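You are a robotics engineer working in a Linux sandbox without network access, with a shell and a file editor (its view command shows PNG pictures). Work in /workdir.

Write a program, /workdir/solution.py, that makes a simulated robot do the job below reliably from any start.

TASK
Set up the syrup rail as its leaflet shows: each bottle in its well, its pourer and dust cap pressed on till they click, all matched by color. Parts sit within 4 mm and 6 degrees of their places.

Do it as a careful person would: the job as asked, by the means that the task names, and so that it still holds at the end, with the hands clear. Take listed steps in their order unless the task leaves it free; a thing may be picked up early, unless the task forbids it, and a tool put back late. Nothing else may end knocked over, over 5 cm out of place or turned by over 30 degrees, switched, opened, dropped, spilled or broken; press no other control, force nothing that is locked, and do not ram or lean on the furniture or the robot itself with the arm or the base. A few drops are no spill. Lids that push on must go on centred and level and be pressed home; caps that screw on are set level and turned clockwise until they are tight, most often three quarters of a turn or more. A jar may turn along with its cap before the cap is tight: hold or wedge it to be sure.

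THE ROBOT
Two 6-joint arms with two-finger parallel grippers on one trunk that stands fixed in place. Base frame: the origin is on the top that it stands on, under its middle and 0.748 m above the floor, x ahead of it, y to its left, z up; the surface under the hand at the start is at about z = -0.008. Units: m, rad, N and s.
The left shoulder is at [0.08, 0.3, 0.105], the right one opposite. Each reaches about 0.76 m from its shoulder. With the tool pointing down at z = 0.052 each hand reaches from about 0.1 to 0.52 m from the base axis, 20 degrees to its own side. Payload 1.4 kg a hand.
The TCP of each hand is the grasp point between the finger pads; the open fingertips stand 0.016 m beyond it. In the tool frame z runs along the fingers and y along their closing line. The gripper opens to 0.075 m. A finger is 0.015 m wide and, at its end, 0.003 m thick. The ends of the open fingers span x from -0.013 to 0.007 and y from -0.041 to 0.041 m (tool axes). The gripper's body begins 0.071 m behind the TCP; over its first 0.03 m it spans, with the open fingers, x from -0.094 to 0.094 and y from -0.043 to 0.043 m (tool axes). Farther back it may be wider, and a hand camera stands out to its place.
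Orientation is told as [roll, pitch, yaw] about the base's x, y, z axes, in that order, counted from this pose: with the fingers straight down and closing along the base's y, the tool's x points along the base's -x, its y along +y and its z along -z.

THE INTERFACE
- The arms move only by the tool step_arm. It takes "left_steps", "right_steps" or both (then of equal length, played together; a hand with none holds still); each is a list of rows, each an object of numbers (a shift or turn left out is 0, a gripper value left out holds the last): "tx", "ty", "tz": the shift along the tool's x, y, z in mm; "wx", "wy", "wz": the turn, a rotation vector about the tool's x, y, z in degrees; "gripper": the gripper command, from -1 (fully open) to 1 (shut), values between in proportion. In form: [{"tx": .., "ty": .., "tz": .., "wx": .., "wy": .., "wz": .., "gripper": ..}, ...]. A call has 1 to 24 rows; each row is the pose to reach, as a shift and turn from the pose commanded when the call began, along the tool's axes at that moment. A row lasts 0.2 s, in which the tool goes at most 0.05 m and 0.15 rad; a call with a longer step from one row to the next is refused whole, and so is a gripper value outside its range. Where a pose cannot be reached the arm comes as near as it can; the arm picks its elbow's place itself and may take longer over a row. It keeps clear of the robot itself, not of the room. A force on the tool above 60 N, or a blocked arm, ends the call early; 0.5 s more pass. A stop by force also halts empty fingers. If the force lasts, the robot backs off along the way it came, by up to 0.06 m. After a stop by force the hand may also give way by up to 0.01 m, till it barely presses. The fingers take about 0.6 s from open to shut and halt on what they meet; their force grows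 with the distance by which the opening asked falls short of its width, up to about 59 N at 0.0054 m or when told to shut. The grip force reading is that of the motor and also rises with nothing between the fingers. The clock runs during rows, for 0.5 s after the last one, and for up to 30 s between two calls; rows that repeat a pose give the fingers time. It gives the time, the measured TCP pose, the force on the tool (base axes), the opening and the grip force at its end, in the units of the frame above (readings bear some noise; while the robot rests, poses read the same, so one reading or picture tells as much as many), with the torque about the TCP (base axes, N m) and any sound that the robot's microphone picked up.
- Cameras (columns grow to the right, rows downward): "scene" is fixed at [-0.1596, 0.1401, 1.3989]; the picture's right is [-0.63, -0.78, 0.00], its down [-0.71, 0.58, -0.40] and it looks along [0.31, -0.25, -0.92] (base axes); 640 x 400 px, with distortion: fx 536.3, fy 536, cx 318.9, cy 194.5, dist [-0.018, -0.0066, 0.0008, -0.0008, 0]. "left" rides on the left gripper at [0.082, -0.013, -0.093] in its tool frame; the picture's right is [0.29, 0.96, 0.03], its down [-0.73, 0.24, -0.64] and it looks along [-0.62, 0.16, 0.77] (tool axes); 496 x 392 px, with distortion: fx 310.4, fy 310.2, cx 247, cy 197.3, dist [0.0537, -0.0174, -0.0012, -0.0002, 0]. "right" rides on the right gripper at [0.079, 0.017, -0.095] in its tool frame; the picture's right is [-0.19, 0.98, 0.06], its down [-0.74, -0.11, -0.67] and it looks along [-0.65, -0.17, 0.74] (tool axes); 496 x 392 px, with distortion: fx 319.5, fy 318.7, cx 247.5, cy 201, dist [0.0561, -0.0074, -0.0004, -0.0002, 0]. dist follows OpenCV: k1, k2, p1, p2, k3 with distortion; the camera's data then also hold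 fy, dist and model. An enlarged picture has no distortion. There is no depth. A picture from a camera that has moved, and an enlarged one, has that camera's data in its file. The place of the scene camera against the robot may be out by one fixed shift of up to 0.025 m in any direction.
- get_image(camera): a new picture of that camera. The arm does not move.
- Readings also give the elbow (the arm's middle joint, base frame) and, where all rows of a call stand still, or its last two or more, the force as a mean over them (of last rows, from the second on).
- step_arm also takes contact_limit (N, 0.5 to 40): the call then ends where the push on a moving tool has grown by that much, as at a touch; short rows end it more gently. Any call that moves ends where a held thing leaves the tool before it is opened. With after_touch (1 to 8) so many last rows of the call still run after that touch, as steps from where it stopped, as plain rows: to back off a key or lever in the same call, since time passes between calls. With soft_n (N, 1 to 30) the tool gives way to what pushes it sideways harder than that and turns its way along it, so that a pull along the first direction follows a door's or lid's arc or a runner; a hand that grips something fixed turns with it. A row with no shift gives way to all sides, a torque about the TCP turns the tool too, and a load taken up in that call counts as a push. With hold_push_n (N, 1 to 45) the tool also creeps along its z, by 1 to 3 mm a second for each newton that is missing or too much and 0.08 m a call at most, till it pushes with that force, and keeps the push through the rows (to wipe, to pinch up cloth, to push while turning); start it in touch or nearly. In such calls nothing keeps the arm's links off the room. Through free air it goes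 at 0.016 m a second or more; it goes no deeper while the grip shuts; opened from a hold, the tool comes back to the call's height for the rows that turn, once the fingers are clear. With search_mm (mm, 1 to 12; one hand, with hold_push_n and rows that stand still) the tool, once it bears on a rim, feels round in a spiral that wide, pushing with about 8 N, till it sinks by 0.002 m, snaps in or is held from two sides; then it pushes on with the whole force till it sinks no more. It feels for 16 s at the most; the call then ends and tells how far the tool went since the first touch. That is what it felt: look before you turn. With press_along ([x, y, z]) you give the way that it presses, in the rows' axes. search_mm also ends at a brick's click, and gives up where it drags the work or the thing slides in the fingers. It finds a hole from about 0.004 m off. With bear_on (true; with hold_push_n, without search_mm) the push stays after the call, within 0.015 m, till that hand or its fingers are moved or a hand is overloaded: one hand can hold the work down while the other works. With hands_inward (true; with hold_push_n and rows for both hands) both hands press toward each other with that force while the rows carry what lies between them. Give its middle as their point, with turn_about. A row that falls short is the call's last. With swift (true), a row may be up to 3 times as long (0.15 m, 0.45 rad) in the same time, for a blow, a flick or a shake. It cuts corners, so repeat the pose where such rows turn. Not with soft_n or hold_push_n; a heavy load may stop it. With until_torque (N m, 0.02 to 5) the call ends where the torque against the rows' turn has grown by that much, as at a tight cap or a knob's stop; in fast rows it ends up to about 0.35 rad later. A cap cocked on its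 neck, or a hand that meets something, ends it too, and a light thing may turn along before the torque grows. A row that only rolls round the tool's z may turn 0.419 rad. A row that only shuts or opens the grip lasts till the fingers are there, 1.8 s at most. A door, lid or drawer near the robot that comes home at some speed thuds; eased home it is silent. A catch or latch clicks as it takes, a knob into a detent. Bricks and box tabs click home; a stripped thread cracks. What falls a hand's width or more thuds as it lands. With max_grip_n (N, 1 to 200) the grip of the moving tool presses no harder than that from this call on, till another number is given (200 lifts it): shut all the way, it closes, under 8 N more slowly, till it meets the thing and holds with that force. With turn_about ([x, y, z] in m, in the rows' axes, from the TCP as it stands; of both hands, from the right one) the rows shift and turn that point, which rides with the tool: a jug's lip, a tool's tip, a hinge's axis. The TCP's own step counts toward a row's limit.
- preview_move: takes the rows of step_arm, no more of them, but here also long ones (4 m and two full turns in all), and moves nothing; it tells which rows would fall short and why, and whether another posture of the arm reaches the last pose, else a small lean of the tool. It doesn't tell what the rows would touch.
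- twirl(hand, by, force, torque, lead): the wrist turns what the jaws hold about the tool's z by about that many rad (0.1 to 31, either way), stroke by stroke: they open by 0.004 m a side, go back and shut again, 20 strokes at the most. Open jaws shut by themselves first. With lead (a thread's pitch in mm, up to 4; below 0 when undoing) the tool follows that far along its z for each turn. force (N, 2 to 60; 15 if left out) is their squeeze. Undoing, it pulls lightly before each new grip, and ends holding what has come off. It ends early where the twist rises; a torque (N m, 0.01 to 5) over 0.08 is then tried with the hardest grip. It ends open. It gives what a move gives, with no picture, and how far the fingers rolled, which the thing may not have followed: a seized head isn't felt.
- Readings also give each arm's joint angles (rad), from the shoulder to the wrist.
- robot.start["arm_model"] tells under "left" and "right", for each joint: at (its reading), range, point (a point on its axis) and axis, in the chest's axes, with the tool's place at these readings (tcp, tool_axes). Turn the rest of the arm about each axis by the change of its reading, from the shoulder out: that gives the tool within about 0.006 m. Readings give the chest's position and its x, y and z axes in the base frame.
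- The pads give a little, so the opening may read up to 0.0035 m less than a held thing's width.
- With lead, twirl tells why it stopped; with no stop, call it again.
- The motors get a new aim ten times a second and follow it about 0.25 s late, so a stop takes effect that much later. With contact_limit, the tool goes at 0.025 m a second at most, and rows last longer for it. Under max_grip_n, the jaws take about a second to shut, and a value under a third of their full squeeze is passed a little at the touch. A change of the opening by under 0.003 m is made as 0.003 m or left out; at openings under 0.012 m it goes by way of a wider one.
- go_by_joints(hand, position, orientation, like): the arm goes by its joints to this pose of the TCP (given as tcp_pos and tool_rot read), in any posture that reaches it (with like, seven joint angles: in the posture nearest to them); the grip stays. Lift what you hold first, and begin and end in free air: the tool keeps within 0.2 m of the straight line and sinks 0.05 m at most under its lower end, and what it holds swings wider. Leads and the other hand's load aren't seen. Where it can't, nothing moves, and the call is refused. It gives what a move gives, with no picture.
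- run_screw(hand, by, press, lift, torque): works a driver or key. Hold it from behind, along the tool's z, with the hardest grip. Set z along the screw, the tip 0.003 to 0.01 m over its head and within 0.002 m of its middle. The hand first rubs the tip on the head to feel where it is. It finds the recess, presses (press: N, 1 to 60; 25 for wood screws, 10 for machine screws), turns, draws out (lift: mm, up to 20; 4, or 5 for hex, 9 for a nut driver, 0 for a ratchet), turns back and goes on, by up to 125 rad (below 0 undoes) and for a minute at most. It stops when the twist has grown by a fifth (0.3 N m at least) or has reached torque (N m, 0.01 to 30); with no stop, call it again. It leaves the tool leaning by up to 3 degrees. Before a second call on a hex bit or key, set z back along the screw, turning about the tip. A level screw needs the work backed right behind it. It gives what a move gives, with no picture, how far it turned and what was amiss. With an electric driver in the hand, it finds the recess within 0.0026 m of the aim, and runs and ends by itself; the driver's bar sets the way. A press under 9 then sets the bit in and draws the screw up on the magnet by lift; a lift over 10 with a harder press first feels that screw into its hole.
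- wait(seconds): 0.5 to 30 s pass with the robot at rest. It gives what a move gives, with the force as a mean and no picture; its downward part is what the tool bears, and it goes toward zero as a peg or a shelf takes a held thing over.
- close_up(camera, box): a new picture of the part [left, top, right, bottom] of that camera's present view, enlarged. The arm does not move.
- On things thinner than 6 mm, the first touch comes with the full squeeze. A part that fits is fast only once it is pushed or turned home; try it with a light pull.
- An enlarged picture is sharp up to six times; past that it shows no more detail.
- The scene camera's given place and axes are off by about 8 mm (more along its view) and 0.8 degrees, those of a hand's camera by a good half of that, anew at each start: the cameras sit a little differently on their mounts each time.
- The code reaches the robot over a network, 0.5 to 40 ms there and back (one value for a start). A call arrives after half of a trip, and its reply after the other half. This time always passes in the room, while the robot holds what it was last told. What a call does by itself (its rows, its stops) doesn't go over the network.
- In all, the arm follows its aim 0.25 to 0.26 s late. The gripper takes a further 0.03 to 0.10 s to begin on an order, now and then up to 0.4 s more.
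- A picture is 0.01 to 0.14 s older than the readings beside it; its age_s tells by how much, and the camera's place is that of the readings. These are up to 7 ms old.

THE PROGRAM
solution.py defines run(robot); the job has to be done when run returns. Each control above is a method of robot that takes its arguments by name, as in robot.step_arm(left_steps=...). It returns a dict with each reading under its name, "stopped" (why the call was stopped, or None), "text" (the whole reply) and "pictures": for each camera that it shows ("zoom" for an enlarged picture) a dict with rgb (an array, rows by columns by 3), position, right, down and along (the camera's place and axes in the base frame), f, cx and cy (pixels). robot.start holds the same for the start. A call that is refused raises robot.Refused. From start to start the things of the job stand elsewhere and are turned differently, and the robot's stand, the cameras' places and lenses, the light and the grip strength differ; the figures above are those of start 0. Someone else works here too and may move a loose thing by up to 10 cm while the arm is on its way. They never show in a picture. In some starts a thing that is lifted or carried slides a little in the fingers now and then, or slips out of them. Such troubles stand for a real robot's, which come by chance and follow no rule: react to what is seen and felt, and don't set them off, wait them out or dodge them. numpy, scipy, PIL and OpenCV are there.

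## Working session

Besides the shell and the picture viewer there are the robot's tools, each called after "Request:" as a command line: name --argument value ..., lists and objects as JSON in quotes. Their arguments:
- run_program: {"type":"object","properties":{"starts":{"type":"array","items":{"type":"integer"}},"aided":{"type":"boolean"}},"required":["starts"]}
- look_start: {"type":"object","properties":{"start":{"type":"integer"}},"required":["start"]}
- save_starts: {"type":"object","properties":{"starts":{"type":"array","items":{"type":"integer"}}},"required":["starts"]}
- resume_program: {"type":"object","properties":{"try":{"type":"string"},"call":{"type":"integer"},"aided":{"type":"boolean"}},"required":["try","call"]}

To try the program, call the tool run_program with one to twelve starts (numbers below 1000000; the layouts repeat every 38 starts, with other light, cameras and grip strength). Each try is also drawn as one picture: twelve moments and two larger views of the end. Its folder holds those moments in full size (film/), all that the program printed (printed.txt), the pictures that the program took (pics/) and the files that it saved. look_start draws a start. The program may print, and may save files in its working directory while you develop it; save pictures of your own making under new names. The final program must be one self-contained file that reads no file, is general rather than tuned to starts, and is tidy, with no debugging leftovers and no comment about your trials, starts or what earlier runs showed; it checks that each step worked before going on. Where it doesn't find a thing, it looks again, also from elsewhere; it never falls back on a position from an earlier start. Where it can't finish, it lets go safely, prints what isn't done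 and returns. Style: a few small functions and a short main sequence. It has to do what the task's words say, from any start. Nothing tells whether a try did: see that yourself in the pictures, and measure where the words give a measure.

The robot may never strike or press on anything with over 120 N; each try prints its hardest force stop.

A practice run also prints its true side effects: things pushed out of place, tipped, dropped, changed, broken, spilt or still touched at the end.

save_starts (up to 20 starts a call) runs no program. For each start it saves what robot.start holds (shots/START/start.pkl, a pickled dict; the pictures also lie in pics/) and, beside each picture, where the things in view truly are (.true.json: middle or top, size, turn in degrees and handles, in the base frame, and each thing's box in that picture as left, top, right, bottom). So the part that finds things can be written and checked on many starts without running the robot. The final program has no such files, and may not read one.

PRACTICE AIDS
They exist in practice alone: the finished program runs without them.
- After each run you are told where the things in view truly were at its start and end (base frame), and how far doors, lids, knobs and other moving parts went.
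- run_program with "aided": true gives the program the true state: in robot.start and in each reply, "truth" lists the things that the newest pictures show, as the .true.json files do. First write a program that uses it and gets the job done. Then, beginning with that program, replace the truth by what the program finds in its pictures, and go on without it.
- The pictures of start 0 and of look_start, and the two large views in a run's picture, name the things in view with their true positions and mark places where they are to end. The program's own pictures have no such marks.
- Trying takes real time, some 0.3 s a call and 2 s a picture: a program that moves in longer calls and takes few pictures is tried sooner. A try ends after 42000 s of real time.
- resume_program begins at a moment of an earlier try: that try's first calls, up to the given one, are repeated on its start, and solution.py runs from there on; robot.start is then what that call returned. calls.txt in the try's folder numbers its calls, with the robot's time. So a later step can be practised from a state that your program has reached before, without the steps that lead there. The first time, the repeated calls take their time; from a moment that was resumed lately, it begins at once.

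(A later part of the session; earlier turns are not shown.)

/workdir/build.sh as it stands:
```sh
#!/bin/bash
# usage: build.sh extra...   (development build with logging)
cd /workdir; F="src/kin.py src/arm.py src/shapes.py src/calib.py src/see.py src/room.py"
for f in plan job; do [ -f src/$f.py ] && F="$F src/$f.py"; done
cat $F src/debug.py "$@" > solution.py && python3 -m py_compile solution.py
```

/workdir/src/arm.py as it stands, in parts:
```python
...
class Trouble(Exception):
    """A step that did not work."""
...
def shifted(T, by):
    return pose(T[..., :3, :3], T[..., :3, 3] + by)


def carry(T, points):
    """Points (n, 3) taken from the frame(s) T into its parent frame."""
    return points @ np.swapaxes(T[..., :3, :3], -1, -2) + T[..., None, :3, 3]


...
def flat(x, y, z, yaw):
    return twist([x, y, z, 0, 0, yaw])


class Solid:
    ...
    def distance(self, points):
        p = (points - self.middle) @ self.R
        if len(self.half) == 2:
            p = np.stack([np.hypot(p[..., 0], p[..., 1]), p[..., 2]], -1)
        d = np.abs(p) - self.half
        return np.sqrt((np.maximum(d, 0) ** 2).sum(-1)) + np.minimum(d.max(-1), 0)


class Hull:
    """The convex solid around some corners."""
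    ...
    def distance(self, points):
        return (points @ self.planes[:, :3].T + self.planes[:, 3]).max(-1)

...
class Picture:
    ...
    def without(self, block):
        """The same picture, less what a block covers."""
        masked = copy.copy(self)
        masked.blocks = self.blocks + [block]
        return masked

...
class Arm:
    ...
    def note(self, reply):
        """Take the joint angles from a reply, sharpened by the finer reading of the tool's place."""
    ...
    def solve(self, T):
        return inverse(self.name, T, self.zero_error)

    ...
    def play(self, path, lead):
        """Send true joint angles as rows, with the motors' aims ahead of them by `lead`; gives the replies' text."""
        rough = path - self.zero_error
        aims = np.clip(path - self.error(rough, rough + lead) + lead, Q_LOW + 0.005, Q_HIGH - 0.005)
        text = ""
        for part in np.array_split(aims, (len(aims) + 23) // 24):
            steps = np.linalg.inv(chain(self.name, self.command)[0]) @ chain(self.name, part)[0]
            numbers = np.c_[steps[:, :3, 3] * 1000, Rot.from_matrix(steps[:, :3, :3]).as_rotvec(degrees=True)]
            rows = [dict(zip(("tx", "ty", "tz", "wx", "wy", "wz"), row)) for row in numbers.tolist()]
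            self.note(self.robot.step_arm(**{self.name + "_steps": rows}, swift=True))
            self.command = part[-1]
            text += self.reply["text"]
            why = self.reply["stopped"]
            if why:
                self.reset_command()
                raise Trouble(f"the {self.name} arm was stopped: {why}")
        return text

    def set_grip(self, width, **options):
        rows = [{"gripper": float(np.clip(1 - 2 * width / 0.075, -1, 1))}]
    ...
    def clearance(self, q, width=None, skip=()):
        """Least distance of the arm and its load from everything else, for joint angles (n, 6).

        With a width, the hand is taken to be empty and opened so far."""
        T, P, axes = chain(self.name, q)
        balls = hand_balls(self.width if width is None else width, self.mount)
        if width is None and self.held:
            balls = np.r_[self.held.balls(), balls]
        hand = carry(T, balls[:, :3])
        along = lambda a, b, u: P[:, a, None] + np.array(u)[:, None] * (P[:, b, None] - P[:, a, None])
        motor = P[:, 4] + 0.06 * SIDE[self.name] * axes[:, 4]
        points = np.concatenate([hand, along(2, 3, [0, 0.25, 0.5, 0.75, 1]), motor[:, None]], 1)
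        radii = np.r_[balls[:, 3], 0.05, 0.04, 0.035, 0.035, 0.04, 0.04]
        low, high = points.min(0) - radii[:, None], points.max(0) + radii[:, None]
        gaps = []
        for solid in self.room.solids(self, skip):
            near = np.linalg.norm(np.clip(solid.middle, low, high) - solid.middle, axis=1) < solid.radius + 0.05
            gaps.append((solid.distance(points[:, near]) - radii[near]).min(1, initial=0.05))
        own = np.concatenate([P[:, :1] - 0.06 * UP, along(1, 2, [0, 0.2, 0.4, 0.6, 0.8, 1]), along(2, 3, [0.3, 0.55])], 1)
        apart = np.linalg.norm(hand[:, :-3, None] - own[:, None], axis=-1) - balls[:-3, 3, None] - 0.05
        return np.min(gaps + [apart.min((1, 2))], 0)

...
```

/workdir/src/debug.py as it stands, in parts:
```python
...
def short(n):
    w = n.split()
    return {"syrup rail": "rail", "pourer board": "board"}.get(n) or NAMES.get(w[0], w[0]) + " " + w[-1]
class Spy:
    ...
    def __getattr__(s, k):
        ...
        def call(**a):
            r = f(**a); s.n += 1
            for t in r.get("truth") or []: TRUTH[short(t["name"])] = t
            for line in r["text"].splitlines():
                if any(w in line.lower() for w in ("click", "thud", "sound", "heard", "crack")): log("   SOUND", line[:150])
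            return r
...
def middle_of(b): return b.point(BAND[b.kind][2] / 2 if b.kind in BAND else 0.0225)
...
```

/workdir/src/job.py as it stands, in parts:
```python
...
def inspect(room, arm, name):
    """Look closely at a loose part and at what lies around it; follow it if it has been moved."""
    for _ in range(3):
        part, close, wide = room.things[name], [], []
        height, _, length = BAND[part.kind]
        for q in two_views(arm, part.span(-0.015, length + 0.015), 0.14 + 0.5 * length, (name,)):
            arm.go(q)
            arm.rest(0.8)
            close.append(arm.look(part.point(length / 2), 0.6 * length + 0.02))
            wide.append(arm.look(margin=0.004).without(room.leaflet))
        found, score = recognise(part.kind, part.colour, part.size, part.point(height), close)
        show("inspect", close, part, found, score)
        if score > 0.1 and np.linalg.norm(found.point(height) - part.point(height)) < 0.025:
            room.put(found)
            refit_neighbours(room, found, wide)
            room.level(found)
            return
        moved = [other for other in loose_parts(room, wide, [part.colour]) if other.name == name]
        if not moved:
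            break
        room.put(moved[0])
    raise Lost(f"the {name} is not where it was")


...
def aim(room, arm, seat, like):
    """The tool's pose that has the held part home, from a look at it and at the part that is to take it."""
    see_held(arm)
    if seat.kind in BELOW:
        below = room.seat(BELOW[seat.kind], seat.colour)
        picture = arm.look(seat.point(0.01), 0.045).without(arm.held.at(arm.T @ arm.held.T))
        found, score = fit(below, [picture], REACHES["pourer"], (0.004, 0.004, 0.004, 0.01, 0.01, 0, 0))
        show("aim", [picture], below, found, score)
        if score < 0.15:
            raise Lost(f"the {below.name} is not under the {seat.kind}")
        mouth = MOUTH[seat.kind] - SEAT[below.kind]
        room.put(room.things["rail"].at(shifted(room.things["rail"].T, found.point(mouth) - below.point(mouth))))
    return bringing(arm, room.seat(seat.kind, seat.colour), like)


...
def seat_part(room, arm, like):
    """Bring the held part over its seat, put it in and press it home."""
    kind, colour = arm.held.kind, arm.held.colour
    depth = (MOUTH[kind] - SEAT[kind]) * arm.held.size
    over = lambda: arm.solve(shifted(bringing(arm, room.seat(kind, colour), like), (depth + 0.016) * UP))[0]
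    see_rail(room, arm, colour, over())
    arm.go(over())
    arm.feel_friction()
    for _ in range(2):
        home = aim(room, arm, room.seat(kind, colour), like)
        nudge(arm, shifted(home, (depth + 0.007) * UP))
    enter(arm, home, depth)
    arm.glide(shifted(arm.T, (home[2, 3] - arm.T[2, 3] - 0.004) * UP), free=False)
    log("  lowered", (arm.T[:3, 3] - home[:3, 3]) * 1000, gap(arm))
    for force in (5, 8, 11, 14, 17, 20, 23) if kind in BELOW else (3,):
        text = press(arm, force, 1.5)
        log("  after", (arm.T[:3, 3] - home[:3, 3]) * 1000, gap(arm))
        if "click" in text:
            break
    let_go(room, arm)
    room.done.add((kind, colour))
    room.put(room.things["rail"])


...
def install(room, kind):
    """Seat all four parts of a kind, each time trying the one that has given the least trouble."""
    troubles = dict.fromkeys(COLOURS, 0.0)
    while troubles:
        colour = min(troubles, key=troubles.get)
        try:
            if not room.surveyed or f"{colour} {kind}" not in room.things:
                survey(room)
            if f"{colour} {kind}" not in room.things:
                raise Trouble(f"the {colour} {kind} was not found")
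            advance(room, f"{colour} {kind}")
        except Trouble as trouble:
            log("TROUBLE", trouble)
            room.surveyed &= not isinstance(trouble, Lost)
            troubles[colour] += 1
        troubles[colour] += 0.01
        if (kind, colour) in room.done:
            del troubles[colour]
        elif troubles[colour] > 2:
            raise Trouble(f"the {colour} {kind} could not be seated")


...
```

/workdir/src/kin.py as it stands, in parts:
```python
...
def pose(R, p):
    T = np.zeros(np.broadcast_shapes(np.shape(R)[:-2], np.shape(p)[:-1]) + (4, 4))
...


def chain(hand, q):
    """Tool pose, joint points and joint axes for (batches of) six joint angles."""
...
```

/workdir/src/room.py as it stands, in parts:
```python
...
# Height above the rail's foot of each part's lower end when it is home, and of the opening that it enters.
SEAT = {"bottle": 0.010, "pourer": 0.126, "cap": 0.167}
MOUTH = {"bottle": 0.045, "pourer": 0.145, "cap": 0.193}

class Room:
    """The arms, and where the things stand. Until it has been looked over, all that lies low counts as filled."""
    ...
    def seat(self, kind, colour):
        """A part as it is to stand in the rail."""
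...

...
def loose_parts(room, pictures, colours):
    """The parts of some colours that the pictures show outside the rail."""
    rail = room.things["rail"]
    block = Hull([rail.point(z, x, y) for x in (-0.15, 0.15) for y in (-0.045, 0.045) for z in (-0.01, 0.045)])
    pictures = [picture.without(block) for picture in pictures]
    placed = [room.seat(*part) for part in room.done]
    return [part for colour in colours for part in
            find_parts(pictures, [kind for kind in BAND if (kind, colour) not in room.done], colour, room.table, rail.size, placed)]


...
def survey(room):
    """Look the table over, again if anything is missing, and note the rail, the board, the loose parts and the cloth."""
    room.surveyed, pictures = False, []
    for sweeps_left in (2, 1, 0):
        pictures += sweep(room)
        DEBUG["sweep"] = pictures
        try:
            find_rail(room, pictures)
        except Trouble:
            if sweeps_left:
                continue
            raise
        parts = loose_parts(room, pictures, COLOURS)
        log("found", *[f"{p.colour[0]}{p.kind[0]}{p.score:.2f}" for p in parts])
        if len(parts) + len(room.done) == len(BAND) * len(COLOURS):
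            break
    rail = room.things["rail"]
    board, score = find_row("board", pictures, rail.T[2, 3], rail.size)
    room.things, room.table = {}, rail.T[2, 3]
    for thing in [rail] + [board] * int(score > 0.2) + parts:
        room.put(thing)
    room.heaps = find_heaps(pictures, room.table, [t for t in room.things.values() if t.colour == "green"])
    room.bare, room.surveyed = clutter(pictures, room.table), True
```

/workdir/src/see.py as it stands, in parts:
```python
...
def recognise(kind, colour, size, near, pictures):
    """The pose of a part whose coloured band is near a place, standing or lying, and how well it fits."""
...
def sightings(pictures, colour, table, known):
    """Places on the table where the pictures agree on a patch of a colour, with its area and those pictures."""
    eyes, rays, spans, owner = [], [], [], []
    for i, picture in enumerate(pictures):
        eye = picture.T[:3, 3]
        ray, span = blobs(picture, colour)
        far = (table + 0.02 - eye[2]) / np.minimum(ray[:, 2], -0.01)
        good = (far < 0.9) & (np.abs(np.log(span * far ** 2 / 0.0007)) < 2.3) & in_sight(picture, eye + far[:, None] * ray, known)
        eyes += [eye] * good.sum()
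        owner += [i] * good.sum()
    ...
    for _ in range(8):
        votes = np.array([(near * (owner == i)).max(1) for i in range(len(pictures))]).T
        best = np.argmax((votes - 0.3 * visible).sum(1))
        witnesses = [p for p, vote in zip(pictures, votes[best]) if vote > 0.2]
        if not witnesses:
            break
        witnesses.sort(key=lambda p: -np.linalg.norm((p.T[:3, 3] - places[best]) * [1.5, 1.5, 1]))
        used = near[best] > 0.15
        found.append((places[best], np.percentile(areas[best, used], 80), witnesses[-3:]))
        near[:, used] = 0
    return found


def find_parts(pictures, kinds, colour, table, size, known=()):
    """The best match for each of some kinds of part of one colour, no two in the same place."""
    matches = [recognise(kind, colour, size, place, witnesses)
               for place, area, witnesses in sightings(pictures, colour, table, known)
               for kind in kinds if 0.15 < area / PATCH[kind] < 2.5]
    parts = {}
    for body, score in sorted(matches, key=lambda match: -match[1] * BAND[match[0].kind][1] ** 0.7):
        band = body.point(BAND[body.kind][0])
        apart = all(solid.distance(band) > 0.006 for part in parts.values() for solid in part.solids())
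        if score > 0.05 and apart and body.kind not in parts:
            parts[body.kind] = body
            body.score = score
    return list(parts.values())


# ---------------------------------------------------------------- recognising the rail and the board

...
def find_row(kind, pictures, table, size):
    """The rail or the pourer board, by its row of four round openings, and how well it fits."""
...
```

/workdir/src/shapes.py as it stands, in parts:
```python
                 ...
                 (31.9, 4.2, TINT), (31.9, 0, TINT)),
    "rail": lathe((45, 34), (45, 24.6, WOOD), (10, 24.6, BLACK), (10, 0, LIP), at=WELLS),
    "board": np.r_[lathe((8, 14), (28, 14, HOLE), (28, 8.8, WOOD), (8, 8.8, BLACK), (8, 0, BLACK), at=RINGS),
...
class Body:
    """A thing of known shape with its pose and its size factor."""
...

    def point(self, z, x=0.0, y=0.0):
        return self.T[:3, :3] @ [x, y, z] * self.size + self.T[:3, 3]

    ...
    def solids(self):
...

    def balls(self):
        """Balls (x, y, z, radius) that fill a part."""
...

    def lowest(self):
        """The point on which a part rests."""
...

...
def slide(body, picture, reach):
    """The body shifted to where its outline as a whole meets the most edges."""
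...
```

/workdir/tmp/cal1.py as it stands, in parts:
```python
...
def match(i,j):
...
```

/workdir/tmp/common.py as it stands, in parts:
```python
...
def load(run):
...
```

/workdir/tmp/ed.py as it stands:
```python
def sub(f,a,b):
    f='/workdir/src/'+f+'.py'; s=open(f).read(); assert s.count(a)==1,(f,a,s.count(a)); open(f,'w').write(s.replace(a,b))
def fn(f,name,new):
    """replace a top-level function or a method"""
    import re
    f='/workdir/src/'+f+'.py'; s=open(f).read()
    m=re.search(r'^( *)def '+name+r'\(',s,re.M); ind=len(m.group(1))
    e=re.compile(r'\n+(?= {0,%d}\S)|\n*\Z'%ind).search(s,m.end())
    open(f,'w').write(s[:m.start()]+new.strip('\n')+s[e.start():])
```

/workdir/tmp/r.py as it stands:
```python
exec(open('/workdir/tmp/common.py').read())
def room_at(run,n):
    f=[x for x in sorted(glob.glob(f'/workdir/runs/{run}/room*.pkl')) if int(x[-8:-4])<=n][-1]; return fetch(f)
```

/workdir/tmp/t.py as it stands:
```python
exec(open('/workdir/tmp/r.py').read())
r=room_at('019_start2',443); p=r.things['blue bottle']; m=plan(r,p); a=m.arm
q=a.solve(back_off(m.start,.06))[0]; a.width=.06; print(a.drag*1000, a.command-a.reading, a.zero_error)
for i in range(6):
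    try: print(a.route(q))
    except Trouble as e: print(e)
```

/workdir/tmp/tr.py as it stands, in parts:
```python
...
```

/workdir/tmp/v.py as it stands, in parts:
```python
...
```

```bash
cd /workdir && python3 - <<'E'
import sys; sys.path.insert(0,'tmp')
from ed import *
sub('arm','''        for part in np.array_split(aims, (len(aims) + 23) // 24):
            steps = np.linalg.inv(chain(self.name, self.command)[0]) @ chain(self.name, part)[0]
''','''        for part in np.array_split(np.arange(len(aims)), (len(aims) + 23) // 24):
            steps = np.linalg.inv(chain(self.name, self.command)[0]) @ chain(self.name, aims[part])[0]
''')
sub('arm','''            self.note(self.robot.step_arm(**{self.name + "_steps": rows}, swift=True))
            self.command = part[-1]
            text += self.reply["text"]
            why = self.reply["stopped"]
            if why:
''','''            try:
                self.note(self.robot.step_arm(**{self.name + "_steps": rows}, swift=True))
                self.command = aims[part[-1]]
                text += self.reply["text"]
                why = self.reply["stopped"] or np.abs(self.q - path[part[-1]]).max() > 0.2 and "it fell short"
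            except self.robot.Refused as refusal:
                why = refusal
            if why:
                log("STOP", why, self.reading, aims[part], self.reply["text"])
''')
sub('arm',"- balls[:-3, 3, None] - 0.05","- balls[:-3, 3, None] - 0.042")
fn('arm','route','''
    def route(self, goal):
        """Corners of a free way in joint space, from a lazily checked graph of random postures."""
        ends = np.array([self.q, goal])
        least = self.clearance(ends) - 0.002

        def free(q, room):
            return self.clearance(q) > np.minimum((least + 5 * room * np.abs(q[:, None] - ends) @ SWING).min(1), room)

        def passable(a, b, room):
            return free(np.linspace(a, b, 3 + int(np.abs(b - a) @ SWING / 0.012)), room).all()

        if passable(*ends, 0.025):
            return ends
        for room, spread in itertools.product((0.025, 0.016, 0.008), (0.15, 0.3, 0.6)):
            q = ends[0] + np.clip(RANDOM.uniform(-0.4, 1.4, (400, 1)), 0, 1) * (goal - ends[0])
            q = np.clip(q + spread * RANDOM.normal([0, -0.5, -0.5, 0, 0, 0], 1, (400, 6)), Q_LOW + 0.25, Q_HIGH - 0.25)
            q[:, 2] = np.maximum(q[:, 2], 0.6)
            T = chain(self.name, ends)[0][:, None]
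            away = RANDOM.uniform(0, 0.1, (2, 30, 1)) * UP - RANDOM.uniform(0, 0.1, (2, 30, 1)) * T[..., :3, 2]
            exits, margin = self.solve(shifted(T, away + RANDOM.normal(0, 0.05 * spread, away.shape)).reshape(-1, 4, 4))
            nodes = np.r_[ends, RANDOM.permutation(exits[(margin > 0.03) & free(exits, room)])[:20], q[free(q, room + 0.005)][:35]]
            cost = np.linalg.norm((nodes[:, None] - nodes) * SWING, axis=-1) + 0.03
            checked = set()
            for _ in range(200):
                before = dijkstra(cost, indices=1, return_predecessors=True)[1]
                if before[0] < 0:
                    break
                way = [0]
                while way[-1] != 1:
                    way.append(before[way[-1]])
                legs = set(zip(way, way[1:]))
                for a, b in legs - checked:
                    cost[a, b] = cost[b, a] = cost[a, b] * passable(nodes[a], nodes[b], room)
                if all(cost[leg] for leg in legs):
                    return nodes[way]
                checked |= legs
        raise Trouble(f"the {self.name} arm has no free way")
''')
sub('room','''SEAT = {"bottle": 0.010, "pourer": 0.126, "cap": 0.167}
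MOUTH = {"bottle": 0.045, "pourer": 0.145, "cap": 0.193}''','''SEAT = {"bottle": 0.012, "pourer": 0.1283, "cap": 0.1693}
MOUTH = {"bottle": 0.045, "pourer": 0.147, "cap": 0.195}''')
sub('shapes',"(10, 24.6, BLACK), (10, 0, LIP)","(12, 24.6, BLACK), (12, 0, LIP)")
fn('see','find_parts','''
def find_parts(pictures, kinds, colour, table, size, known=()):
    """The best match for each of some kinds of part of one colour, no two in the same place."""
    matches = [(*recognise(kind, colour, size, place, witnesses), place)
               for place, area, witnesses in sightings(pictures, colour, table, known)
               for kind in kinds if 0.15 < area / PATCH[kind] < 2.5]
    parts = {}
    for body, score, place in sorted(matches, key=lambda match: -match[1] * BAND[match[0].kind][1] ** 0.7):
        spots = np.array([place, body.point(BAND[body.kind][0])])
        apart = all(solid.distance(spots).min() > 0.004 for part in parts.values() for solid in part.solids())
        if score > 0.05 and apart and body.kind not in parts and body.lowest()[2] > table - 0.025:
            parts[body.kind] = body
            body.score = score
    DEBUG["m"] = matches
    return list(parts.values())
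''')
sub('job','''fit(below, [picture], REACHES["pourer"], (0.004, 0.004, 0.004, 0.01, 0.01, 0, 0))''','''fit(slide(below, picture, 0.006), [picture], (0.0012, 0.001, 0.0008), (0.002, 0.002, 0.002, 0, 0, 0, 0))''')
sub('job','''        if score < 0.15:
            raise Lost''','''        if score < 0.1:
            raise Lost''')
sub('job','if "click" in text:','if "snap" in text or "click" in text:')
sub('job',"(5, 8, 11, 14, 17, 20, 23) if kind in BELOW else (3,)",'{"bottle": (3,), "pourer": (11, 14, 17, 20, 23), "cap": (4, 6, 8, 11, 14, 17, 20)}[kind]')
sub('job',"colour = min(troubles, key=troubles.get)","colour = min(troubles, key=lambda c: int(troubles[c]))")
sub('job',"troubles[colour] += 0.01","troubles[colour] += 0.2")
sub('job',"troubles[colour] > 2:","troubles[colour] > 3.5:")
sub('debug','''if any(w in line.lower() for w in ("click", "thud", "sound", "heard", "crack")): log("   SOUND", line[:150])''','''if k in ("step_arm", "wait", "go_by_joints") and not line.startswith(("left_", "right_", "time_s", "chest", "left joints allow", "right joints allow")): log("   TEXT", line[:250])''')
E
python3 tmp/t.py; cat > tmp/s5.py <<'E'
exec(open('/workdir/tmp/r.py').read())
def judge(tag,pics,rail,tr,done=set(),order=None):
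    r=types.SimpleNamespace(things={'rail':rail},done=done,table=rail.T[2,3],order=order); r.seat=lambda k,c:Room.seat(r,k,c)
    got={p.name:p for p in loose_parts(r,pics,COLOURS)}; out=[]
    for k in BAND:
        for c in COLOURS:
            n=f'{c} {k}'
            if (k,c) in done: continue
            if n not in got: out.append(f'[{n} MISSING]'); continue
            g=got[n]; o=f'{c[0]}{k[0]}{g.score*100:.0f}'
            if n in tr:
                t=tr[n]; e=np.linalg.norm(middle_of(g)-t['centre']); dt=abs(np.degrees(np.arccos(g.T[2,2]))-t['tilt'])
                if e>.03 or dt>15: o+=f'[BAD {e*1000:.0f}mm {dt:.0f}deg]'
            out.append(o)
    print(tag,*out,flush=True)
if __name__=='__main__':
  for s in sys.argv[1].split(','):
    d=load(f'runs/009_start{s}'); tr={short(n):t for n,t in d['truth'].items()}; L=d['truth']['syrup rail leaflet']
    FL=flat(*L['centre'][:2],0,np.radians(L['yaw'])); w,dp,h=L['size']
    H=Hull(carry(FL,np.array([[x*w/2,y,z] for x in(-1,1) for y,z in((-dp/2,-.01),(dp/2,-.01),(dp/2,h),(dp/2-.04,h))])))
    pics=[p.without(H) for p in d['sweep']]; rail,sc=find_row('rail',pics,-.005,1.0)
    judge(f'{s} rail {sc:.2f} {rail.size/tr["rail"]["size"][0]*.29:.3f}',pics,rail,tr)
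E
(python3 tmp/s5.py 3,6,7,9,12 & python3 tmp/s5.py 16,17,19,23,27; wait)
```

```text
[[ -6.94 -29.53 -27.08 -16.   -12.41  -8.29]
 [  7.78  10.68   7.1    7.09  11.68   8.3 ]] [ 0.    0.01 -0.02  0.02  0.01  0.01] [-0.03 -0.    0.    0.04  0.04  0.02]
[[-0.68 -0.28  1.94  1.43  1.63  1.52]
 [-0.38 -0.66  1.98  1.28  1.74  0.27]
 [-0.27 -0.65  2.12  1.45  1.69  0.46]]
[[-0.68 -0.28  1.94  1.43  1.63  1.52]
 [-0.71 -0.53  1.89  1.28  1.84  1.23]
 [-0.27 -0.65  2.12  1.45  1.69  0.46]]
[[-0.68 -0.28  1.94  1.43  1.63  1.52]
 [-0.53 -0.58  1.94  1.28  1.69  0.74]
 [-0.25 -0.64  2.02  1.54  1.7   0.49]
 [-0.27 -0.65  2.12  1.45  1.69  0.46]]
[[-0.68 -0.28  1.94  1.43  1.63  1.52]
 [-0.47 -0.49  1.84  1.28  1.65  0.93]
 [-0.2  -0.6   1.98  1.55  1.71  0.53]
 [-0.27 -0.65  2.12  1.45  1.69  0.46]]
[[-0.68 -0.28  1.94  1.43  1.63  1.52]
 [-0.53 -0.52  1.96  1.28  1.81  0.82]
 [-0.27 -0.65  2.12  1.45  1.69  0.46]]
[[-0.68 -0.28  1.94  1.43  1.63  1.52]
 [-0.32 -0.7   1.73  1.28  1.83  0.48]
 [-0.27 -0.65  2.12  1.45  1.69  0.46]]
16 rail 0.09 1.048 gb16 rb27 yb13 bb14 gp11 rp43[BAD 33mm 0deg] yp16 bp23[BAD 229mm 10deg] gc27 rc20 yc21[BAD 44mm 12deg] bc34
3 rail 0.58 1.002 gb17 rb31 yb15 bb14 gp19 rp16 yp24 bp34 gc31 rc30 yc17 bc32
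17 rail 0.63 1.004 gb29 rb38 yb22 bb28 gp18 rp24 yp19 bp21 gc30 rc30 yc18 bc46
6 rail 0.58 0.995 gb26 rb59 yb23 bb17 gp24 rp55 yp12 bp33 gc36 rc37[BAD 894mm 14deg] yc31[BAD 17mm 62deg] bc30
19 rail 0.62 0.998 gb16 rb30 yb11 bb11 gp28 rp18 yp19[BAD 710mm 4deg] bp36 gc33 rc28 yc27 bc37
7 rail 0.58 0.995 gb38 rb50 yb34 bb23 gp17 rp29 yp23 bp15 gc31 rc34 yc24 bc26
23 rail 0.57 1.002 gb22 [red bottle MISSING] yb43 bb19 gp17 rp29 yp26 bp24 gc33 rc38 yc24 bc39
9 rail 0.60 0.997 gb20 rb34 yb33 bb30 gp27 rp25 yp15 bp20 gc28 rc27 yc32 bc30[BAD 864mm 33deg]
27 rail 0.62 1.002 gb36 rb26 yb31 bb30 gp31 rp31 yp27 bp31 gc24 rc39 yc21 bc26
12 rail 0.68 0.995 gb28 rb30 yb37 bb34 gp35 rp26 yp31 bp40 gc36 rc34 yc18 bc33
```

```bash
cd /workdir && python3 - <<'E'
import sys; sys.path.insert(0,'tmp')
from ed import *
sub('see','''with its area and those pictures."""''','''with its area, those pictures and how far they agree."""''')
sub('see',"witnesses[-3:]))","witnesses[-3:], votes[best].sum() / (1 + np.maximum(votes, visible)[best].sum())))")
sub('see',"        found.append((places[best], np.percentile(areas[best, used], 80), witnesses[-3:], votes[best].sum() / (1 + np.maximum(votes, visible)[best].sum())))",
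"""        agreement = votes[best].sum() / (1 + np.maximum(votes[best], visible[best]).sum())
        found.append((places[best], np.percentile(areas[best, used], 80), witnesses[-3:], agreement))""")
fn('see','find_parts','''
def find_parts(pictures, kinds, colour, table, size, known=()):
    """The best match for each of some kinds of part of one colour, no two in the same place and none on a known part."""
    known = [part.swollen() for part in known]
    matches = []
    for place, area, witnesses, agreement in sightings(pictures, colour, table, known):
        for kind in (kind for kind in kinds if 0.15 < area / PATCH[kind] < 2.5):
            body, score = recognise(kind, colour, size, place, witnesses)
            body.score = score * agreement
            if score > 0.05 and body.lowest()[2] > table - 0.025:
                matches.append((score * agreement, body, place))
    parts, taken = {}, []
    for _, body, place in sorted(matches, key=lambda match: -match[0]):
        if body.kind not in parts and all(np.linalg.norm(place - other) > 0.017 for other in taken):
            parts[body.kind] = body
            taken.append(place)
    DEBUG.setdefault("m", []).extend(matches)
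    return list(parts.values())
''')
sub('shapes','''    def point(self, z''','''    def swollen(self):
        """A part made larger about its middle, to cover it in spite of small errors."""
        return Body(self.kind, self.colour, pose(self.T[:3, :3], self.point(-0.25 * SHAPES[self.kind][:, 4].max())), 1.5 * self.size)

    def point(self, z''')
fn('room','loose_parts','''
def loose_parts(room, pictures, colour):
    """The parts of one colour that the pictures show outside the rail."""
    rail = room.things["rail"]
    block = Hull([rail.point(z, x, y) for x in (-0.15, 0.15) for y in (-0.046, 0.046) for z in (-0.01, 0.045)])
    pictures = [picture.without(block) for picture in pictures]
    placed, parts = [room.seat(kind, colour) for kind in BAND if (kind, colour) in room.done], []
    for kinds in (["bottle"], ["pourer", "cap"]):
        kinds = [kind for kind in kinds if (kind, colour) not in room.done]
        parts += find_parts(pictures, kinds, colour, room.table, rail.size, placed + parts)
    return parts
''')
sub('room',"parts = loose_parts(room, pictures, COLOURS)","parts = [part for colour in COLOURS for part in loose_parts(room, pictures, colour)]")
sub('job',"loose_parts(room, wide, [part.colour])","loose_parts(room, wide, part.colour)")
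E
sed -i 's/for p in loose_parts(r,pics,COLOURS)}; out=\[\]/for c in COLOURS for p in loose_parts(r,pics,c)}; out=[]; M=DEBUG.pop("m")/' tmp/s5.py
sed -i "s/            out.append(o)/            out.append(o+'\/%.0f'%(100*max([0]+[s for s,b,_ in M if b.name==n and np.linalg.norm(middle_of(b)-middle_of(g))>.03])))/" tmp/s5.py
(python3 tmp/s5.py 3,6,7,9,12 & python3 tmp/s5.py 16,17,19,23,27; wait)
```

```text
16 rail 0.09 1.048 gb12/5 rb17/0 yb9/0 bb9/0 gp7/4 rp11[BAD 33mm 0deg]/9 yp5[BAD 229mm 26deg]/11 bp9/12 gc13/4 rc13/7 yc12[BAD 233mm 49deg]/11 bc17/10
3 rail 0.58 1.002 gb7/0 rb21/0 yb9/0 bb11/0 gp15/6 rp10/6 yp18/8 bp27/5 gc23/5 rc22/6 yc13/8 bc24/6
17 rail 0.63 1.004 gb22/0 rb30/0 yb15/0 bb21/0 gp10/5 rp17/6 yp13/4 bp10/12 gc15/4 rc18/10 yc13/6 bc23/5
6 rail 0.58 0.995 gb18/0 rb37/0 yb13/5 bb9/0 gp19/6 rp31/6 yp8/6 bp26/5 gc24/7 rc21/15 yc16[BAD 17mm 62deg]/5 bc19/11
19 rail 0.62 0.998 gb7/0 rb15/0 yb6/0 bb7/0 gp18/6 rp11/7 yp8/6 bp23/7 gc22/7 rc19/6 yc17/6 bc25/5
7 rail 0.58 0.995 gb24/0 rb10/0 yb24/0 bb16/0 gp12/6 rp14/10 yp15/4 bp11/0 gc19/0 rc17/9 yc15/8 bc18/5
23 rail 0.57 1.002 gb14/0 [red bottle MISSING] yb27/0 bb13/0 gp10/5 rp24/6 yp13/5 bp17/7 gc24/7 rc28/7 yc18/4 bc28/5
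9 rail 0.60 0.997 gb11/0 rb23/0 yb18/0 bb20/0 gp12/4 rp16/4 yp10/4 bp15/5 gc18/8 rc17/6 yc21/8 bc18/5
27 rail 0.62 1.002 gb21/0 rb16/0 yb17/0 bb22/0 gp15/9 rp23/11 yp18/5 bp23/6 gc18/11 rc26/6 yc16/7 bc17/8
12 rail 0.68 0.995 gb10/0 rb20/0 yb25/0 bb28/0 gp26/5 rp19/7 yp21/4 bp31/0 gc24/8 rc25/8 yc12/10 bc24/11
```

```bash
cd /workdir
./build.sh && echo ok
```

```text
ok
```

Request:
run_program --starts '[2,4,7,11,13,19,20,30]' --aided true

```text
start 2: the program ran to its end; ended at 2182 s after 1562 calls; force stops 0; side effects: none; picture: runs/022_start2/film.png
truly, at the start (base frame, m): syrup rail middle [0.301, 0.08, 0.022], turned -68.0 degrees; mint bottle middle [0.37, 0.301, 0.067], turned -156.0 degrees; grenadine bottle middle [0.177, 0.413, 0.075], turned 61.0 degrees; honey bottle middle [0.323, 0.399, 0.075], turned 127.0 degrees; curacao bottle middle [0.195, 0.338, 0.075], turned 78.0 degrees; green pourer middle [0.343, -0.294, 0.021], turned 2.0 degrees; green dust cap middle [0.279, -0.209, 0.014], turned -21.0 degrees; red pourer middle [0.384, -0.2, 0.041], turned -131.0 degrees; red dust cap middle [0.261, -0.395, 0.01], turned -29.0 degrees; yellow pourer middle [0.483, -0.293, 0.013], turned -147.0 degrees; yellow dust cap middle [0.296, -0.153, 0.014], turned -163.0 degrees; blue pourer middle [0.365, -0.165, 0.042], turned 52.0 degrees; blue dust cap middle [0.245, -0.267, 0.014], turned -79.0 degrees; pourer board middle [0.324, -0.257, 0.013], turned -84.0 degrees; syrup bottle board middle [0.259, 0.369, 0.007], turned -110.0 degrees; syrup rail leaflet middle [0.565, 0.109, 0.13], turned -85.0 degrees
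truly, at the end (base frame, m): syrup rail middle [0.301, 0.08, 0.022], turned -68.0 degrees; mint bottle middle [0.262, 0.178, 0.079], turned -150.0 degrees; grenadine bottle middle [0.289, 0.113, 0.079], turned -105.0 degrees; honey bottle middle [0.315, 0.049, 0.079], turned 36.0 degrees; curacao bottle middle [0.34, -0.018, 0.079], turned -21.0 degrees; green pourer middle [0.262, 0.178, 0.161], turned 172.0 degrees; green dust cap middle [0.168, -0.044, 0.006], turned 37.0 degrees; red pourer middle [0.289, 0.113, 0.161], turned -176.0 degrees; red dust cap middle [0.152, 0.028, 0.006], turned 53.0 degrees; yellow pourer middle [0.315, 0.049, 0.161], turned -37.0 degrees; yellow dust cap middle [0.372, -0.069, 0.006], turned 162.0 degrees; blue pourer middle [0.34, -0.018, 0.161], turned 120.0 degrees; blue dust cap middle [0.34, -0.018, 0.185], turned -40.0 degrees; syrup bottle board middle [0.259, 0.369, 0.007], turned -110.0 degrees; pourer board middle [0.307, -0.26, 0.013], turned -86.0 degrees; folded green t-shirt middle [0.177, -0.624, 0.027]

start 4: the program ran to its end; ended at 1081 s after 779 calls; force stops 0; side effects: none; picture: runs/022_start4/film.png
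truly, at the start (base frame, m): syrup rail middle [0.34, -0.112, 0.022], turned -95.0 degrees; mint bottle middle [0.277, 0.164, 0.077], turned 3.0 degrees; grenadine bottle middle [0.411, 0.228, 0.077], turned 137.0 degrees; honey bottle middle [0.376, 0.129, 0.077], turned 1.0 degrees; curacao bottle middle [0.312, 0.263, 0.077], turned 28.0 degrees; green pourer middle [0.413, -0.484, 0.021], turned -107.0 degrees; green dust cap middle [0.245, -0.368, 0.014], turned -34.0 degrees; red pourer middle [0.41, -0.352, 0.021], turned -154.0 degrees; red dust cap middle [0.231, -0.555, 0.014], turned -68.0 degrees; yellow pourer middle [0.366, -0.616, 0.016], turned -113.0 degrees; yellow dust cap middle [0.307, -0.324, 0.014], turned -126.0 degrees; blue pourer middle [0.351, -0.43, 0.021], turned -10.0 degrees; blue dust cap middle [0.173, -0.412, 0.006], turned -18.0 degrees; syrup bottle board middle [0.344, 0.196, 0.006], turned -109.0 degrees; pourer board middle [0.317, -0.443, 0.013], turned -100.0 degrees; syrup rail leaflet middle [0.583, -0.118, 0.13], turned -91.0 degrees
truly, at the end (base frame, m): syrup rail middle [0.34, -0.112, 0.022], turned -95.0 degrees; mint bottle middle [0.35, -0.002, 0.082], turned -7.0 degrees; grenadine bottle middle [0.343, -0.077, 0.082], turned 97.0 degrees; honey bottle middle [0.338, -0.148, 0.082], turned -75.0 degrees; curacao bottle middle [0.331, -0.223, 0.082], turned 5.0 degrees; green dust cap middle [0.247, -0.369, 0.014], turned -33.0 degrees; red pourer middle [0.412, -0.354, 0.021], turned -154.0 degrees; red dust cap middle [0.233, -0.557, 0.014], turned -71.0 degrees; yellow pourer middle [0.338, -0.148, 0.17], turned 114.0 degrees; yellow dust cap middle [0.31, -0.325, 0.014], turned -129.0 degrees; blue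 pourer middle [0.331, -0.223, 0.168], turned 159.0 degrees; blue dust cap middle [0.173, -0.412, 0.006], turned -18.0 degrees; pourer board middle [0.319, -0.445, 0.013], turned -100.0 degrees; syrup bottle board middle [0.344, 0.196, 0.006], turned -109.0 degrees; folded green t-shirt middle [0.103, -0.74, 0.026]; folded green t-shirt middle [0.11, -0.735, 0.007]

start 7: the program ran to its end; ended at 500 s after 372 calls; force stops 0; side effects: none; picture: runs/022_start7/film.png
truly, at the start (base frame, m): syrup rail middle [0.302, -0.06, 0.018], turned 20.0 degrees; mint bottle middle [0.448, 0.122, 0.071], turned -93.0 degrees; grenadine bottle middle [0.348, 0.294, 0.071], turned -166.0 degrees; honey bottle middle [0.199, 0.129, 0.018], turned -90.0 degrees; curacao bottle middle [0.606, 0.171, 0.019], turned 79.0 degrees; green pourer middle [0.303, -0.475, 0.037], turned 6.0 degrees; green dust cap middle [0.175, -0.395, 0.003], turned 166.0 degrees; red pourer middle [0.505, -0.471, 0.01], turned -44.0 degrees; red dust cap middle [0.162, -0.441, 0.003], turned 146.0 degrees; yellow pourer middle [0.236, -0.53, 0.018], turned 107.0 degrees; yellow dust cap middle [0.215, -0.273, 0.003], turned 134.0 degrees; blue pourer middle [0.35, -0.411, 0.038], turned -169.0 degrees; blue dust cap middle [0.211, -0.411, 0.02], turned 141.0 degrees; syrup bottle board middle [0.409, 0.181, 0.003], turned -102.0 degrees; pourer board middle [0.292, -0.419, 0.009], turned -112.0 degrees; folded green t-shirt middle [0.021, -0.7, 0.024]
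truly, at the end (base frame, m): syrup rail middle [0.302, -0.06, 0.018], turned 20.0 degrees; mint bottle middle [0.202, -0.096, 0.075], turned -134.0 degrees; grenadine bottle middle [0.269, -0.071, 0.075], turned 47.0 degrees; honey bottle middle [0.199, 0.13, 0.018], turned -90.0 degrees; curacao bottle middle [0.606, 0.171, 0.019], turned 79.0 degrees; green pourer middle [0.303, -0.475, 0.037], turned 6.0 degrees; green dust cap middle [0.175, -0.395, 0.003], turned 166.0 degrees; red pourer middle [0.505, -0.471, 0.01], turned -44.0 degrees; red dust cap middle [0.162, -0.441, 0.003], turned 146.0 degrees; yellow pourer middle [0.236, -0.53, 0.018], turned 107.0 degrees; yellow dust cap middle [0.215, -0.273, 0.003], turned 134.0 degrees; blue pourer middle [0.35, -0.411, 0.038], turned -169.0 degrees; blue dust cap middle [0.211, -0.411, 0.02], turned 141.0 degrees; pourer board middle [0.292, -0.419, 0.009], turned -112.0 degrees; syrup bottle board middle [0.409, 0.182, 0.003], turned -102.0 degrees

start 11: the program ran to its end; ended at 1232 s after 870 calls; force stops 0; side effects: none; picture: runs/022_start11/film.png
truly, at the start (base frame, m): syrup rail middle [0.299, -0.208, 0.02], turned -65.0 degrees; mint bottle middle [0.407, 0.02, 0.075], turned -178.0 degrees; grenadine bottle middle [0.277, 0.174, 0.075], turned 136.0 degrees; curacao bottle middle [0.464, 0.167, 0.075], turned -174.0 degrees; green pourer middle [0.346, -0.542, 0.019], turned -125.0 degrees; green dust cap middle [0.231, -0.464, 0.012], turned 108.0 degrees; red pourer middle [0.373, -0.443, 0.019], turned -148.0 degrees; red dust cap middle [0.194, -0.571, 0.012], turned -133.0 degrees; yellow pourer middle [0.351, -0.655, 0.019], turned -84.0 degrees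; yellow dust cap middle [0.231, -0.428, 0.012], turned 38.0 degrees; blue pourer middle [0.287, -0.485, 0.019], turned -106.0 degrees; blue dust cap middle [0.197, -0.529, 0.012], turned 123.0 degrees; pourer board middle [0.283, -0.523, 0.011], turned -102.0 degrees; syrup bottle board middle [0.358, 0.074, 0.005], turned -93.0 degrees; folded green t-shirt middle [0.063, -0.807, 0.006]; folded green t-shirt middle [0.057, -0.813, 0.025]
truly, at the end (base frame, m): syrup rail middle [0.299, -0.208, 0.02], turned -65.0 degrees; mint bottle middle [0.255, -0.111, 0.079], turned 101.0 degrees; grenadine bottle middle [0.283, -0.177, 0.079], turned 84.0 degrees; honey bottle middle [0.315, -0.242, 0.079], turned -143.0 degrees; curacao bottle middle [0.346, -0.306, 0.079], turned -9.0 degrees; green pourer middle [0.255, -0.111, 0.163], turned -116.0 degrees; green dust cap middle [0.228, -0.466, 0.012], turned 107.0 degrees; red pourer middle [0.065, 0.031, 0.011], turned -159.0 degrees; red dust cap middle [0.191, -0.571, 0.012], turned 46.0 degrees; yellow pourer middle [0.315, -0.242, 0.163], turned -109.0 degrees; yellow dust cap middle [0.231, -0.43, 0.012], turned 37.0 degrees; blue pourer middle [0.346, -0.306, 0.163], turned -142.0 degrees; blue dust cap middle [0.193, -0.531, 0.012], turned 121.0 degrees; pourer board middle [0.278, -0.528, 0.011], turned -103.0 degrees; syrup rail leaflet middle [0.562, -0.204, 0.126], turned -96.0 degrees; syrup bottle board middle [0.358, 0.074, 0.005], turned -93.0 degrees

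start 13: the program ran to its end; ended at 634 s after 472 calls; force stops 0; side effects: none; picture: runs/022_start13/film.png
truly, at the start (base frame, m): syrup rail middle [0.365, -0.002, 0.017], turned -179.0 degrees; mint bottle middle [0.421, 0.207, 0.068], turned 5.0 degrees; grenadine bottle middle [0.184, 0.374, 0.016], turned -145.0 degrees; honey bottle middle [0.33, 0.174, 0.068], turned 177.0 degrees; curacao bottle middle [0.388, 0.298, 0.068], turned -104.0 degrees; green pourer middle [0.462, -0.347, 0.016], turned -147.0 degrees; green dust cap middle [0.41, -0.315, 0.01], turned -26.0 degrees; red pourer middle [0.523, -0.241, 0.016], turned -104.0 degrees; red dust cap middle [0.38, -0.463, 0.002], turned -6.0 degrees; yellow dust cap middle [0.374, -0.313, 0.01], turned 33.0 degrees; blue pourer middle [0.651, -0.29, 0.009], turned 0.0 degrees; blue dust cap middle [0.439, -0.414, 0.01], turned 3.0 degrees; syrup bottle board middle [0.359, 0.236, 0.003], turned -70.0 degrees; pourer board middle [0.464, -0.361, 0.009], turned -72.0 degrees; syrup rail leaflet middle [0.617, 0.039, 0.123], turned -80.0 degrees; folded green t-shirt middle [0.321, -0.687, 0.004]
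truly, at the end (base frame, m): syrup rail middle [0.365, -0.002, 0.017], turned -179.0 degrees; mint bottle middle [0.467, -0.001, 0.072], turned -38.0 degrees; grenadine bottle middle [0.399, -0.002, 0.072], turned 176.0 degrees; honey bottle middle [0.331, -0.002, 0.072], turned 149.0 degrees; curacao bottle middle [0.385, 0.298, 0.068], turned -102.0 degrees; green pourer middle [0.462, -0.347, 0.016], turned -147.0 degrees; green dust cap middle [0.41, -0.315, 0.01], turned -26.0 degrees; red pourer middle [0.523, -0.241, 0.016], turned -104.0 degrees; red dust cap middle [0.38, -0.463, 0.002], turned -6.0 degrees; yellow pourer middle [0.535, -0.426, 0.036], turned 130.0 degrees; yellow dust cap middle [0.374, -0.313, 0.01], turned 33.0 degrees; blue pourer middle [0.651, -0.29, 0.009], turned 0.0 degrees; blue dust cap middle [0.439, -0.414, 0.01], turned 3.0 degrees; syrup bottle board middle [0.358, 0.236, 0.003], turned -69.0 degrees; pourer board middle [0.464, -0.361, 0.009], turned -72.0 degrees; folded green t-shirt middle [0.314, -0.692, 0.023]

start 19: the program ran to its end; ended at 1558 s after 1088 calls; force stops 0; side effects: none; picture: runs/022_start19/film.png
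truly, at the start (base frame, m): syrup rail middle [0.319, 0.16, 0.016], turned -80.0 degrees; mint bottle middle [0.208, 0.376, 0.069], turned -104.0 degrees; grenadine bottle middle [0.152, 0.618, 0.017], turned -163.0 degrees; honey bottle middle [0.334, 0.477, 0.069], turned -20.0 degrees; curacao bottle middle [0.306, 0.399, 0.069], turned -179.0 degrees; green pourer middle [0.442, -0.184, 0.015], turned -147.0 degrees; green dust cap middle [0.223, -0.183, 0.0], turned 38.0 degrees; red pourer middle [0.421, -0.07, 0.015], turned -134.0 degrees; red dust cap middle [0.245, -0.242, 0.004], turned 180.0 degrees; yellow pourer middle [0.343, -0.347, 0.01], turned 38.0 degrees; yellow dust cap middle [0.329, -0.118, 0.008], turned -164.0 degrees; blue pourer middle [0.388, -0.114, 0.035], turned 100.0 degrees; blue dust cap middle [0.28, -0.176, 0.008], turned 166.0 degrees; pourer board middle [0.353, -0.165, 0.007], turned -88.0 degrees; syrup rail leaflet middle [0.544, 0.167, 0.118], turned -75.0 degrees; syrup bottle board middle [0.245, 0.437, 0.001], turned -77.0 degrees
truly, at the end (base frame, m): syrup rail middle [0.319, 0.16, 0.016], turned -80.0 degrees; mint bottle middle [0.299, 0.266, 0.073], turned -154.0 degrees; grenadine bottle middle [0.312, 0.196, 0.073], turned -173.0 degrees; honey bottle middle [0.326, 0.126, 0.073], turned -116.0 degrees; curacao bottle middle [0.338, 0.055, 0.073], turned 108.0 degrees; green pourer middle [0.044, 0.531, 0.01], turned 49.0 degrees; green dust cap middle [0.223, -0.183, 0.0], turned 38.0 degrees; red pourer middle [0.312, 0.196, 0.157], turned -59.0 degrees; red dust cap middle [0.239, -0.239, 0.003], turned 142.0 degrees; yellow pourer middle [0.326, 0.126, 0.157], turned -130.0 degrees; yellow dust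 cap middle [0.322, -0.113, 0.008], turned -161.0 degrees; blue pourer middle [0.198, 0.019, 0.007], turned 19.0 degrees; blue dust cap middle [0.277, -0.173, 0.008], turned 170.0 degrees; syrup bottle board middle [0.245, 0.437, 0.001], turned -77.0 degrees; folded green t-shirt middle [0.232, -0.568, 0.021]; folded green t-shirt middle [0.234, -0.56, 0.002]

start 20: the program ran to its end; ended at 1142 s after 824 calls; force stops 0; side effects: none; picture: runs/022_start20/film.png
truly, at the start (base frame, m): syrup rail middle [0.308, -0.145, 0.014], turned 99.0 degrees; mint bottle middle [0.35, 0.148, 0.07], turned -124.0 degrees; grenadine bottle middle [0.276, 0.19, 0.07], turned 130.0 degrees; honey bottle middle [0.123, 0.097, 0.014], turned 93.0 degrees; curacao bottle middle [0.403, 0.249, 0.07], turned 34.0 degrees; green pourer middle [0.423, -0.489, 0.013], turned -125.0 degrees; green dust cap middle [0.27, -0.424, 0.006], turned -85.0 degrees; red pourer middle [0.42, -0.386, 0.035], turned -117.0 degrees; red dust cap middle [0.239, -0.519, 0.006], turned -79.0 degrees; yellow pourer middle [0.388, -0.6, 0.013], turned 112.0 degrees; yellow dust cap middle [0.283, -0.335, 0.006], turned -53.0 degrees; blue pourer middle [0.453, -0.392, 0.013], turned -134.0 degrees; blue dust cap middle [0.298, -0.47, 0.006], turned 127.0 degrees; syrup bottle board middle [0.333, 0.141, -0.001], turned -86.0 degrees; pourer board middle [0.352, -0.468, 0.005], turned -100.0 degrees; folded green t-shirt middle [0.182, -0.775, 0.019]
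truly, at the end (base frame, m): syrup rail middle [0.308, -0.145, 0.014], turned 99.0 degrees; mint bottle middle [0.326, -0.256, 0.074], turned 179.0 degrees; grenadine bottle middle [0.315, -0.182, 0.074], turned 76.0 degrees; honey bottle middle [0.303, -0.109, 0.074], turned -84.0 degrees; curacao bottle middle [0.291, -0.034, 0.074], turned -28.0 degrees; green pourer middle [0.16, -0.598, 0.005], turned -53.0 degrees; green dust cap middle [0.268, -0.425, 0.006], turned -84.0 degrees; red pourer middle [0.418, -0.391, 0.035], turned -118.0 degrees; yellow pourer middle [0.402, -0.662, 0.005], turned 120.0 degrees; yellow dust cap middle [0.283, -0.337, 0.006], turned -54.0 degrees; blue pourer middle [0.291, -0.034, 0.161], turned -172.0 degrees; pourer board middle [0.349, -0.471, 0.005], turned -101.0 degrees; syrup bottle board middle [0.333, 0.141, -0.001], turned -86.0 degrees; folded green t-shirt middle [0.182, -0.775, 0.018]; folded green t-shirt middle [0.188, -0.77, 0.0]

start 30: the program ran to its end; ended at 1065 s after 731 calls; force stops 0; side effects: none; picture: runs/022_start30/film.png
truly, at the start (base frame, m): syrup rail middle [0.338, -0.1, 0.016], turned -92.0 degrees; mint bottle middle [0.461, 0.058, 0.063], turned -97.0 degrees; grenadine bottle middle [0.503, 0.215, 0.072], turned 53.0 degrees; honey bottle middle [0.191, 0.185, 0.015], turned 84.0 degrees; curacao bottle middle [0.349, 0.25, 0.072], turned 14.0 degrees; green pourer middle [0.312, -0.407, 0.015], turned 64.0 degrees; red pourer middle [0.376, -0.306, 0.015], turned -120.0 degrees; red dust cap middle [0.187, -0.468, 0.008], turned -138.0 degrees; yellow pourer middle [0.363, -0.53, 0.007], turned 9.0 degrees; yellow dust cap middle [0.191, -0.291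, 0.008], turned -91.0 degrees; blue pourer middle [0.395, -0.411, 0.007], turned 52.0 degrees; blue dust cap middle [0.197, -0.432, 0.008], turned -40.0 degrees; syrup bottle board middle [0.4, 0.195, 0.0], turned -92.0 degrees; pourer board middle [0.276, -0.402, 0.007], turned -101.0 degrees; syrup rail leaflet middle [0.59, -0.149, 0.119], turned -98.0 degrees
truly, at the end (base frame, m): syrup rail middle [0.348, -0.1, 0.016], turned -88.0 degrees; mint bottle middle [0.344, 0.012, 0.076], turned -87.0 degrees; grenadine bottle middle [0.348, -0.062, 0.076], turned 68.0 degrees; honey bottle middle [0.349, -0.137, 0.076], turned -12.0 degrees; curacao bottle middle [0.353, -0.212, 0.076], turned 27.0 degrees; green pourer middle [0.312, -0.407, 0.015], turned 64.0 degrees; green dust cap middle [0.217, -0.341, 0.008], turned 77.0 degrees; red pourer middle [0.376, -0.306, 0.015], turned -120.0 degrees; red dust cap middle [0.187, -0.468, 0.008], turned -138.0 degrees; yellow pourer middle [0.363, -0.53, 0.007], turned 9.0 degrees; yellow dust cap middle [0.191, -0.291, 0.008], turned -91.0 degrees; blue pourer middle [0.395, -0.411, 0.007], turned 52.0 degrees; blue dust cap middle [0.197, -0.432, 0.008], turned -40.0 degrees; pourer board middle [0.276, -0.402, 0.007], turned -101.0 degrees; syrup bottle board middle [0.399, 0.193, 0.0], turned -91.0 degrees; folded green t-shirt middle [0.022, -0.693, 0.02]
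```

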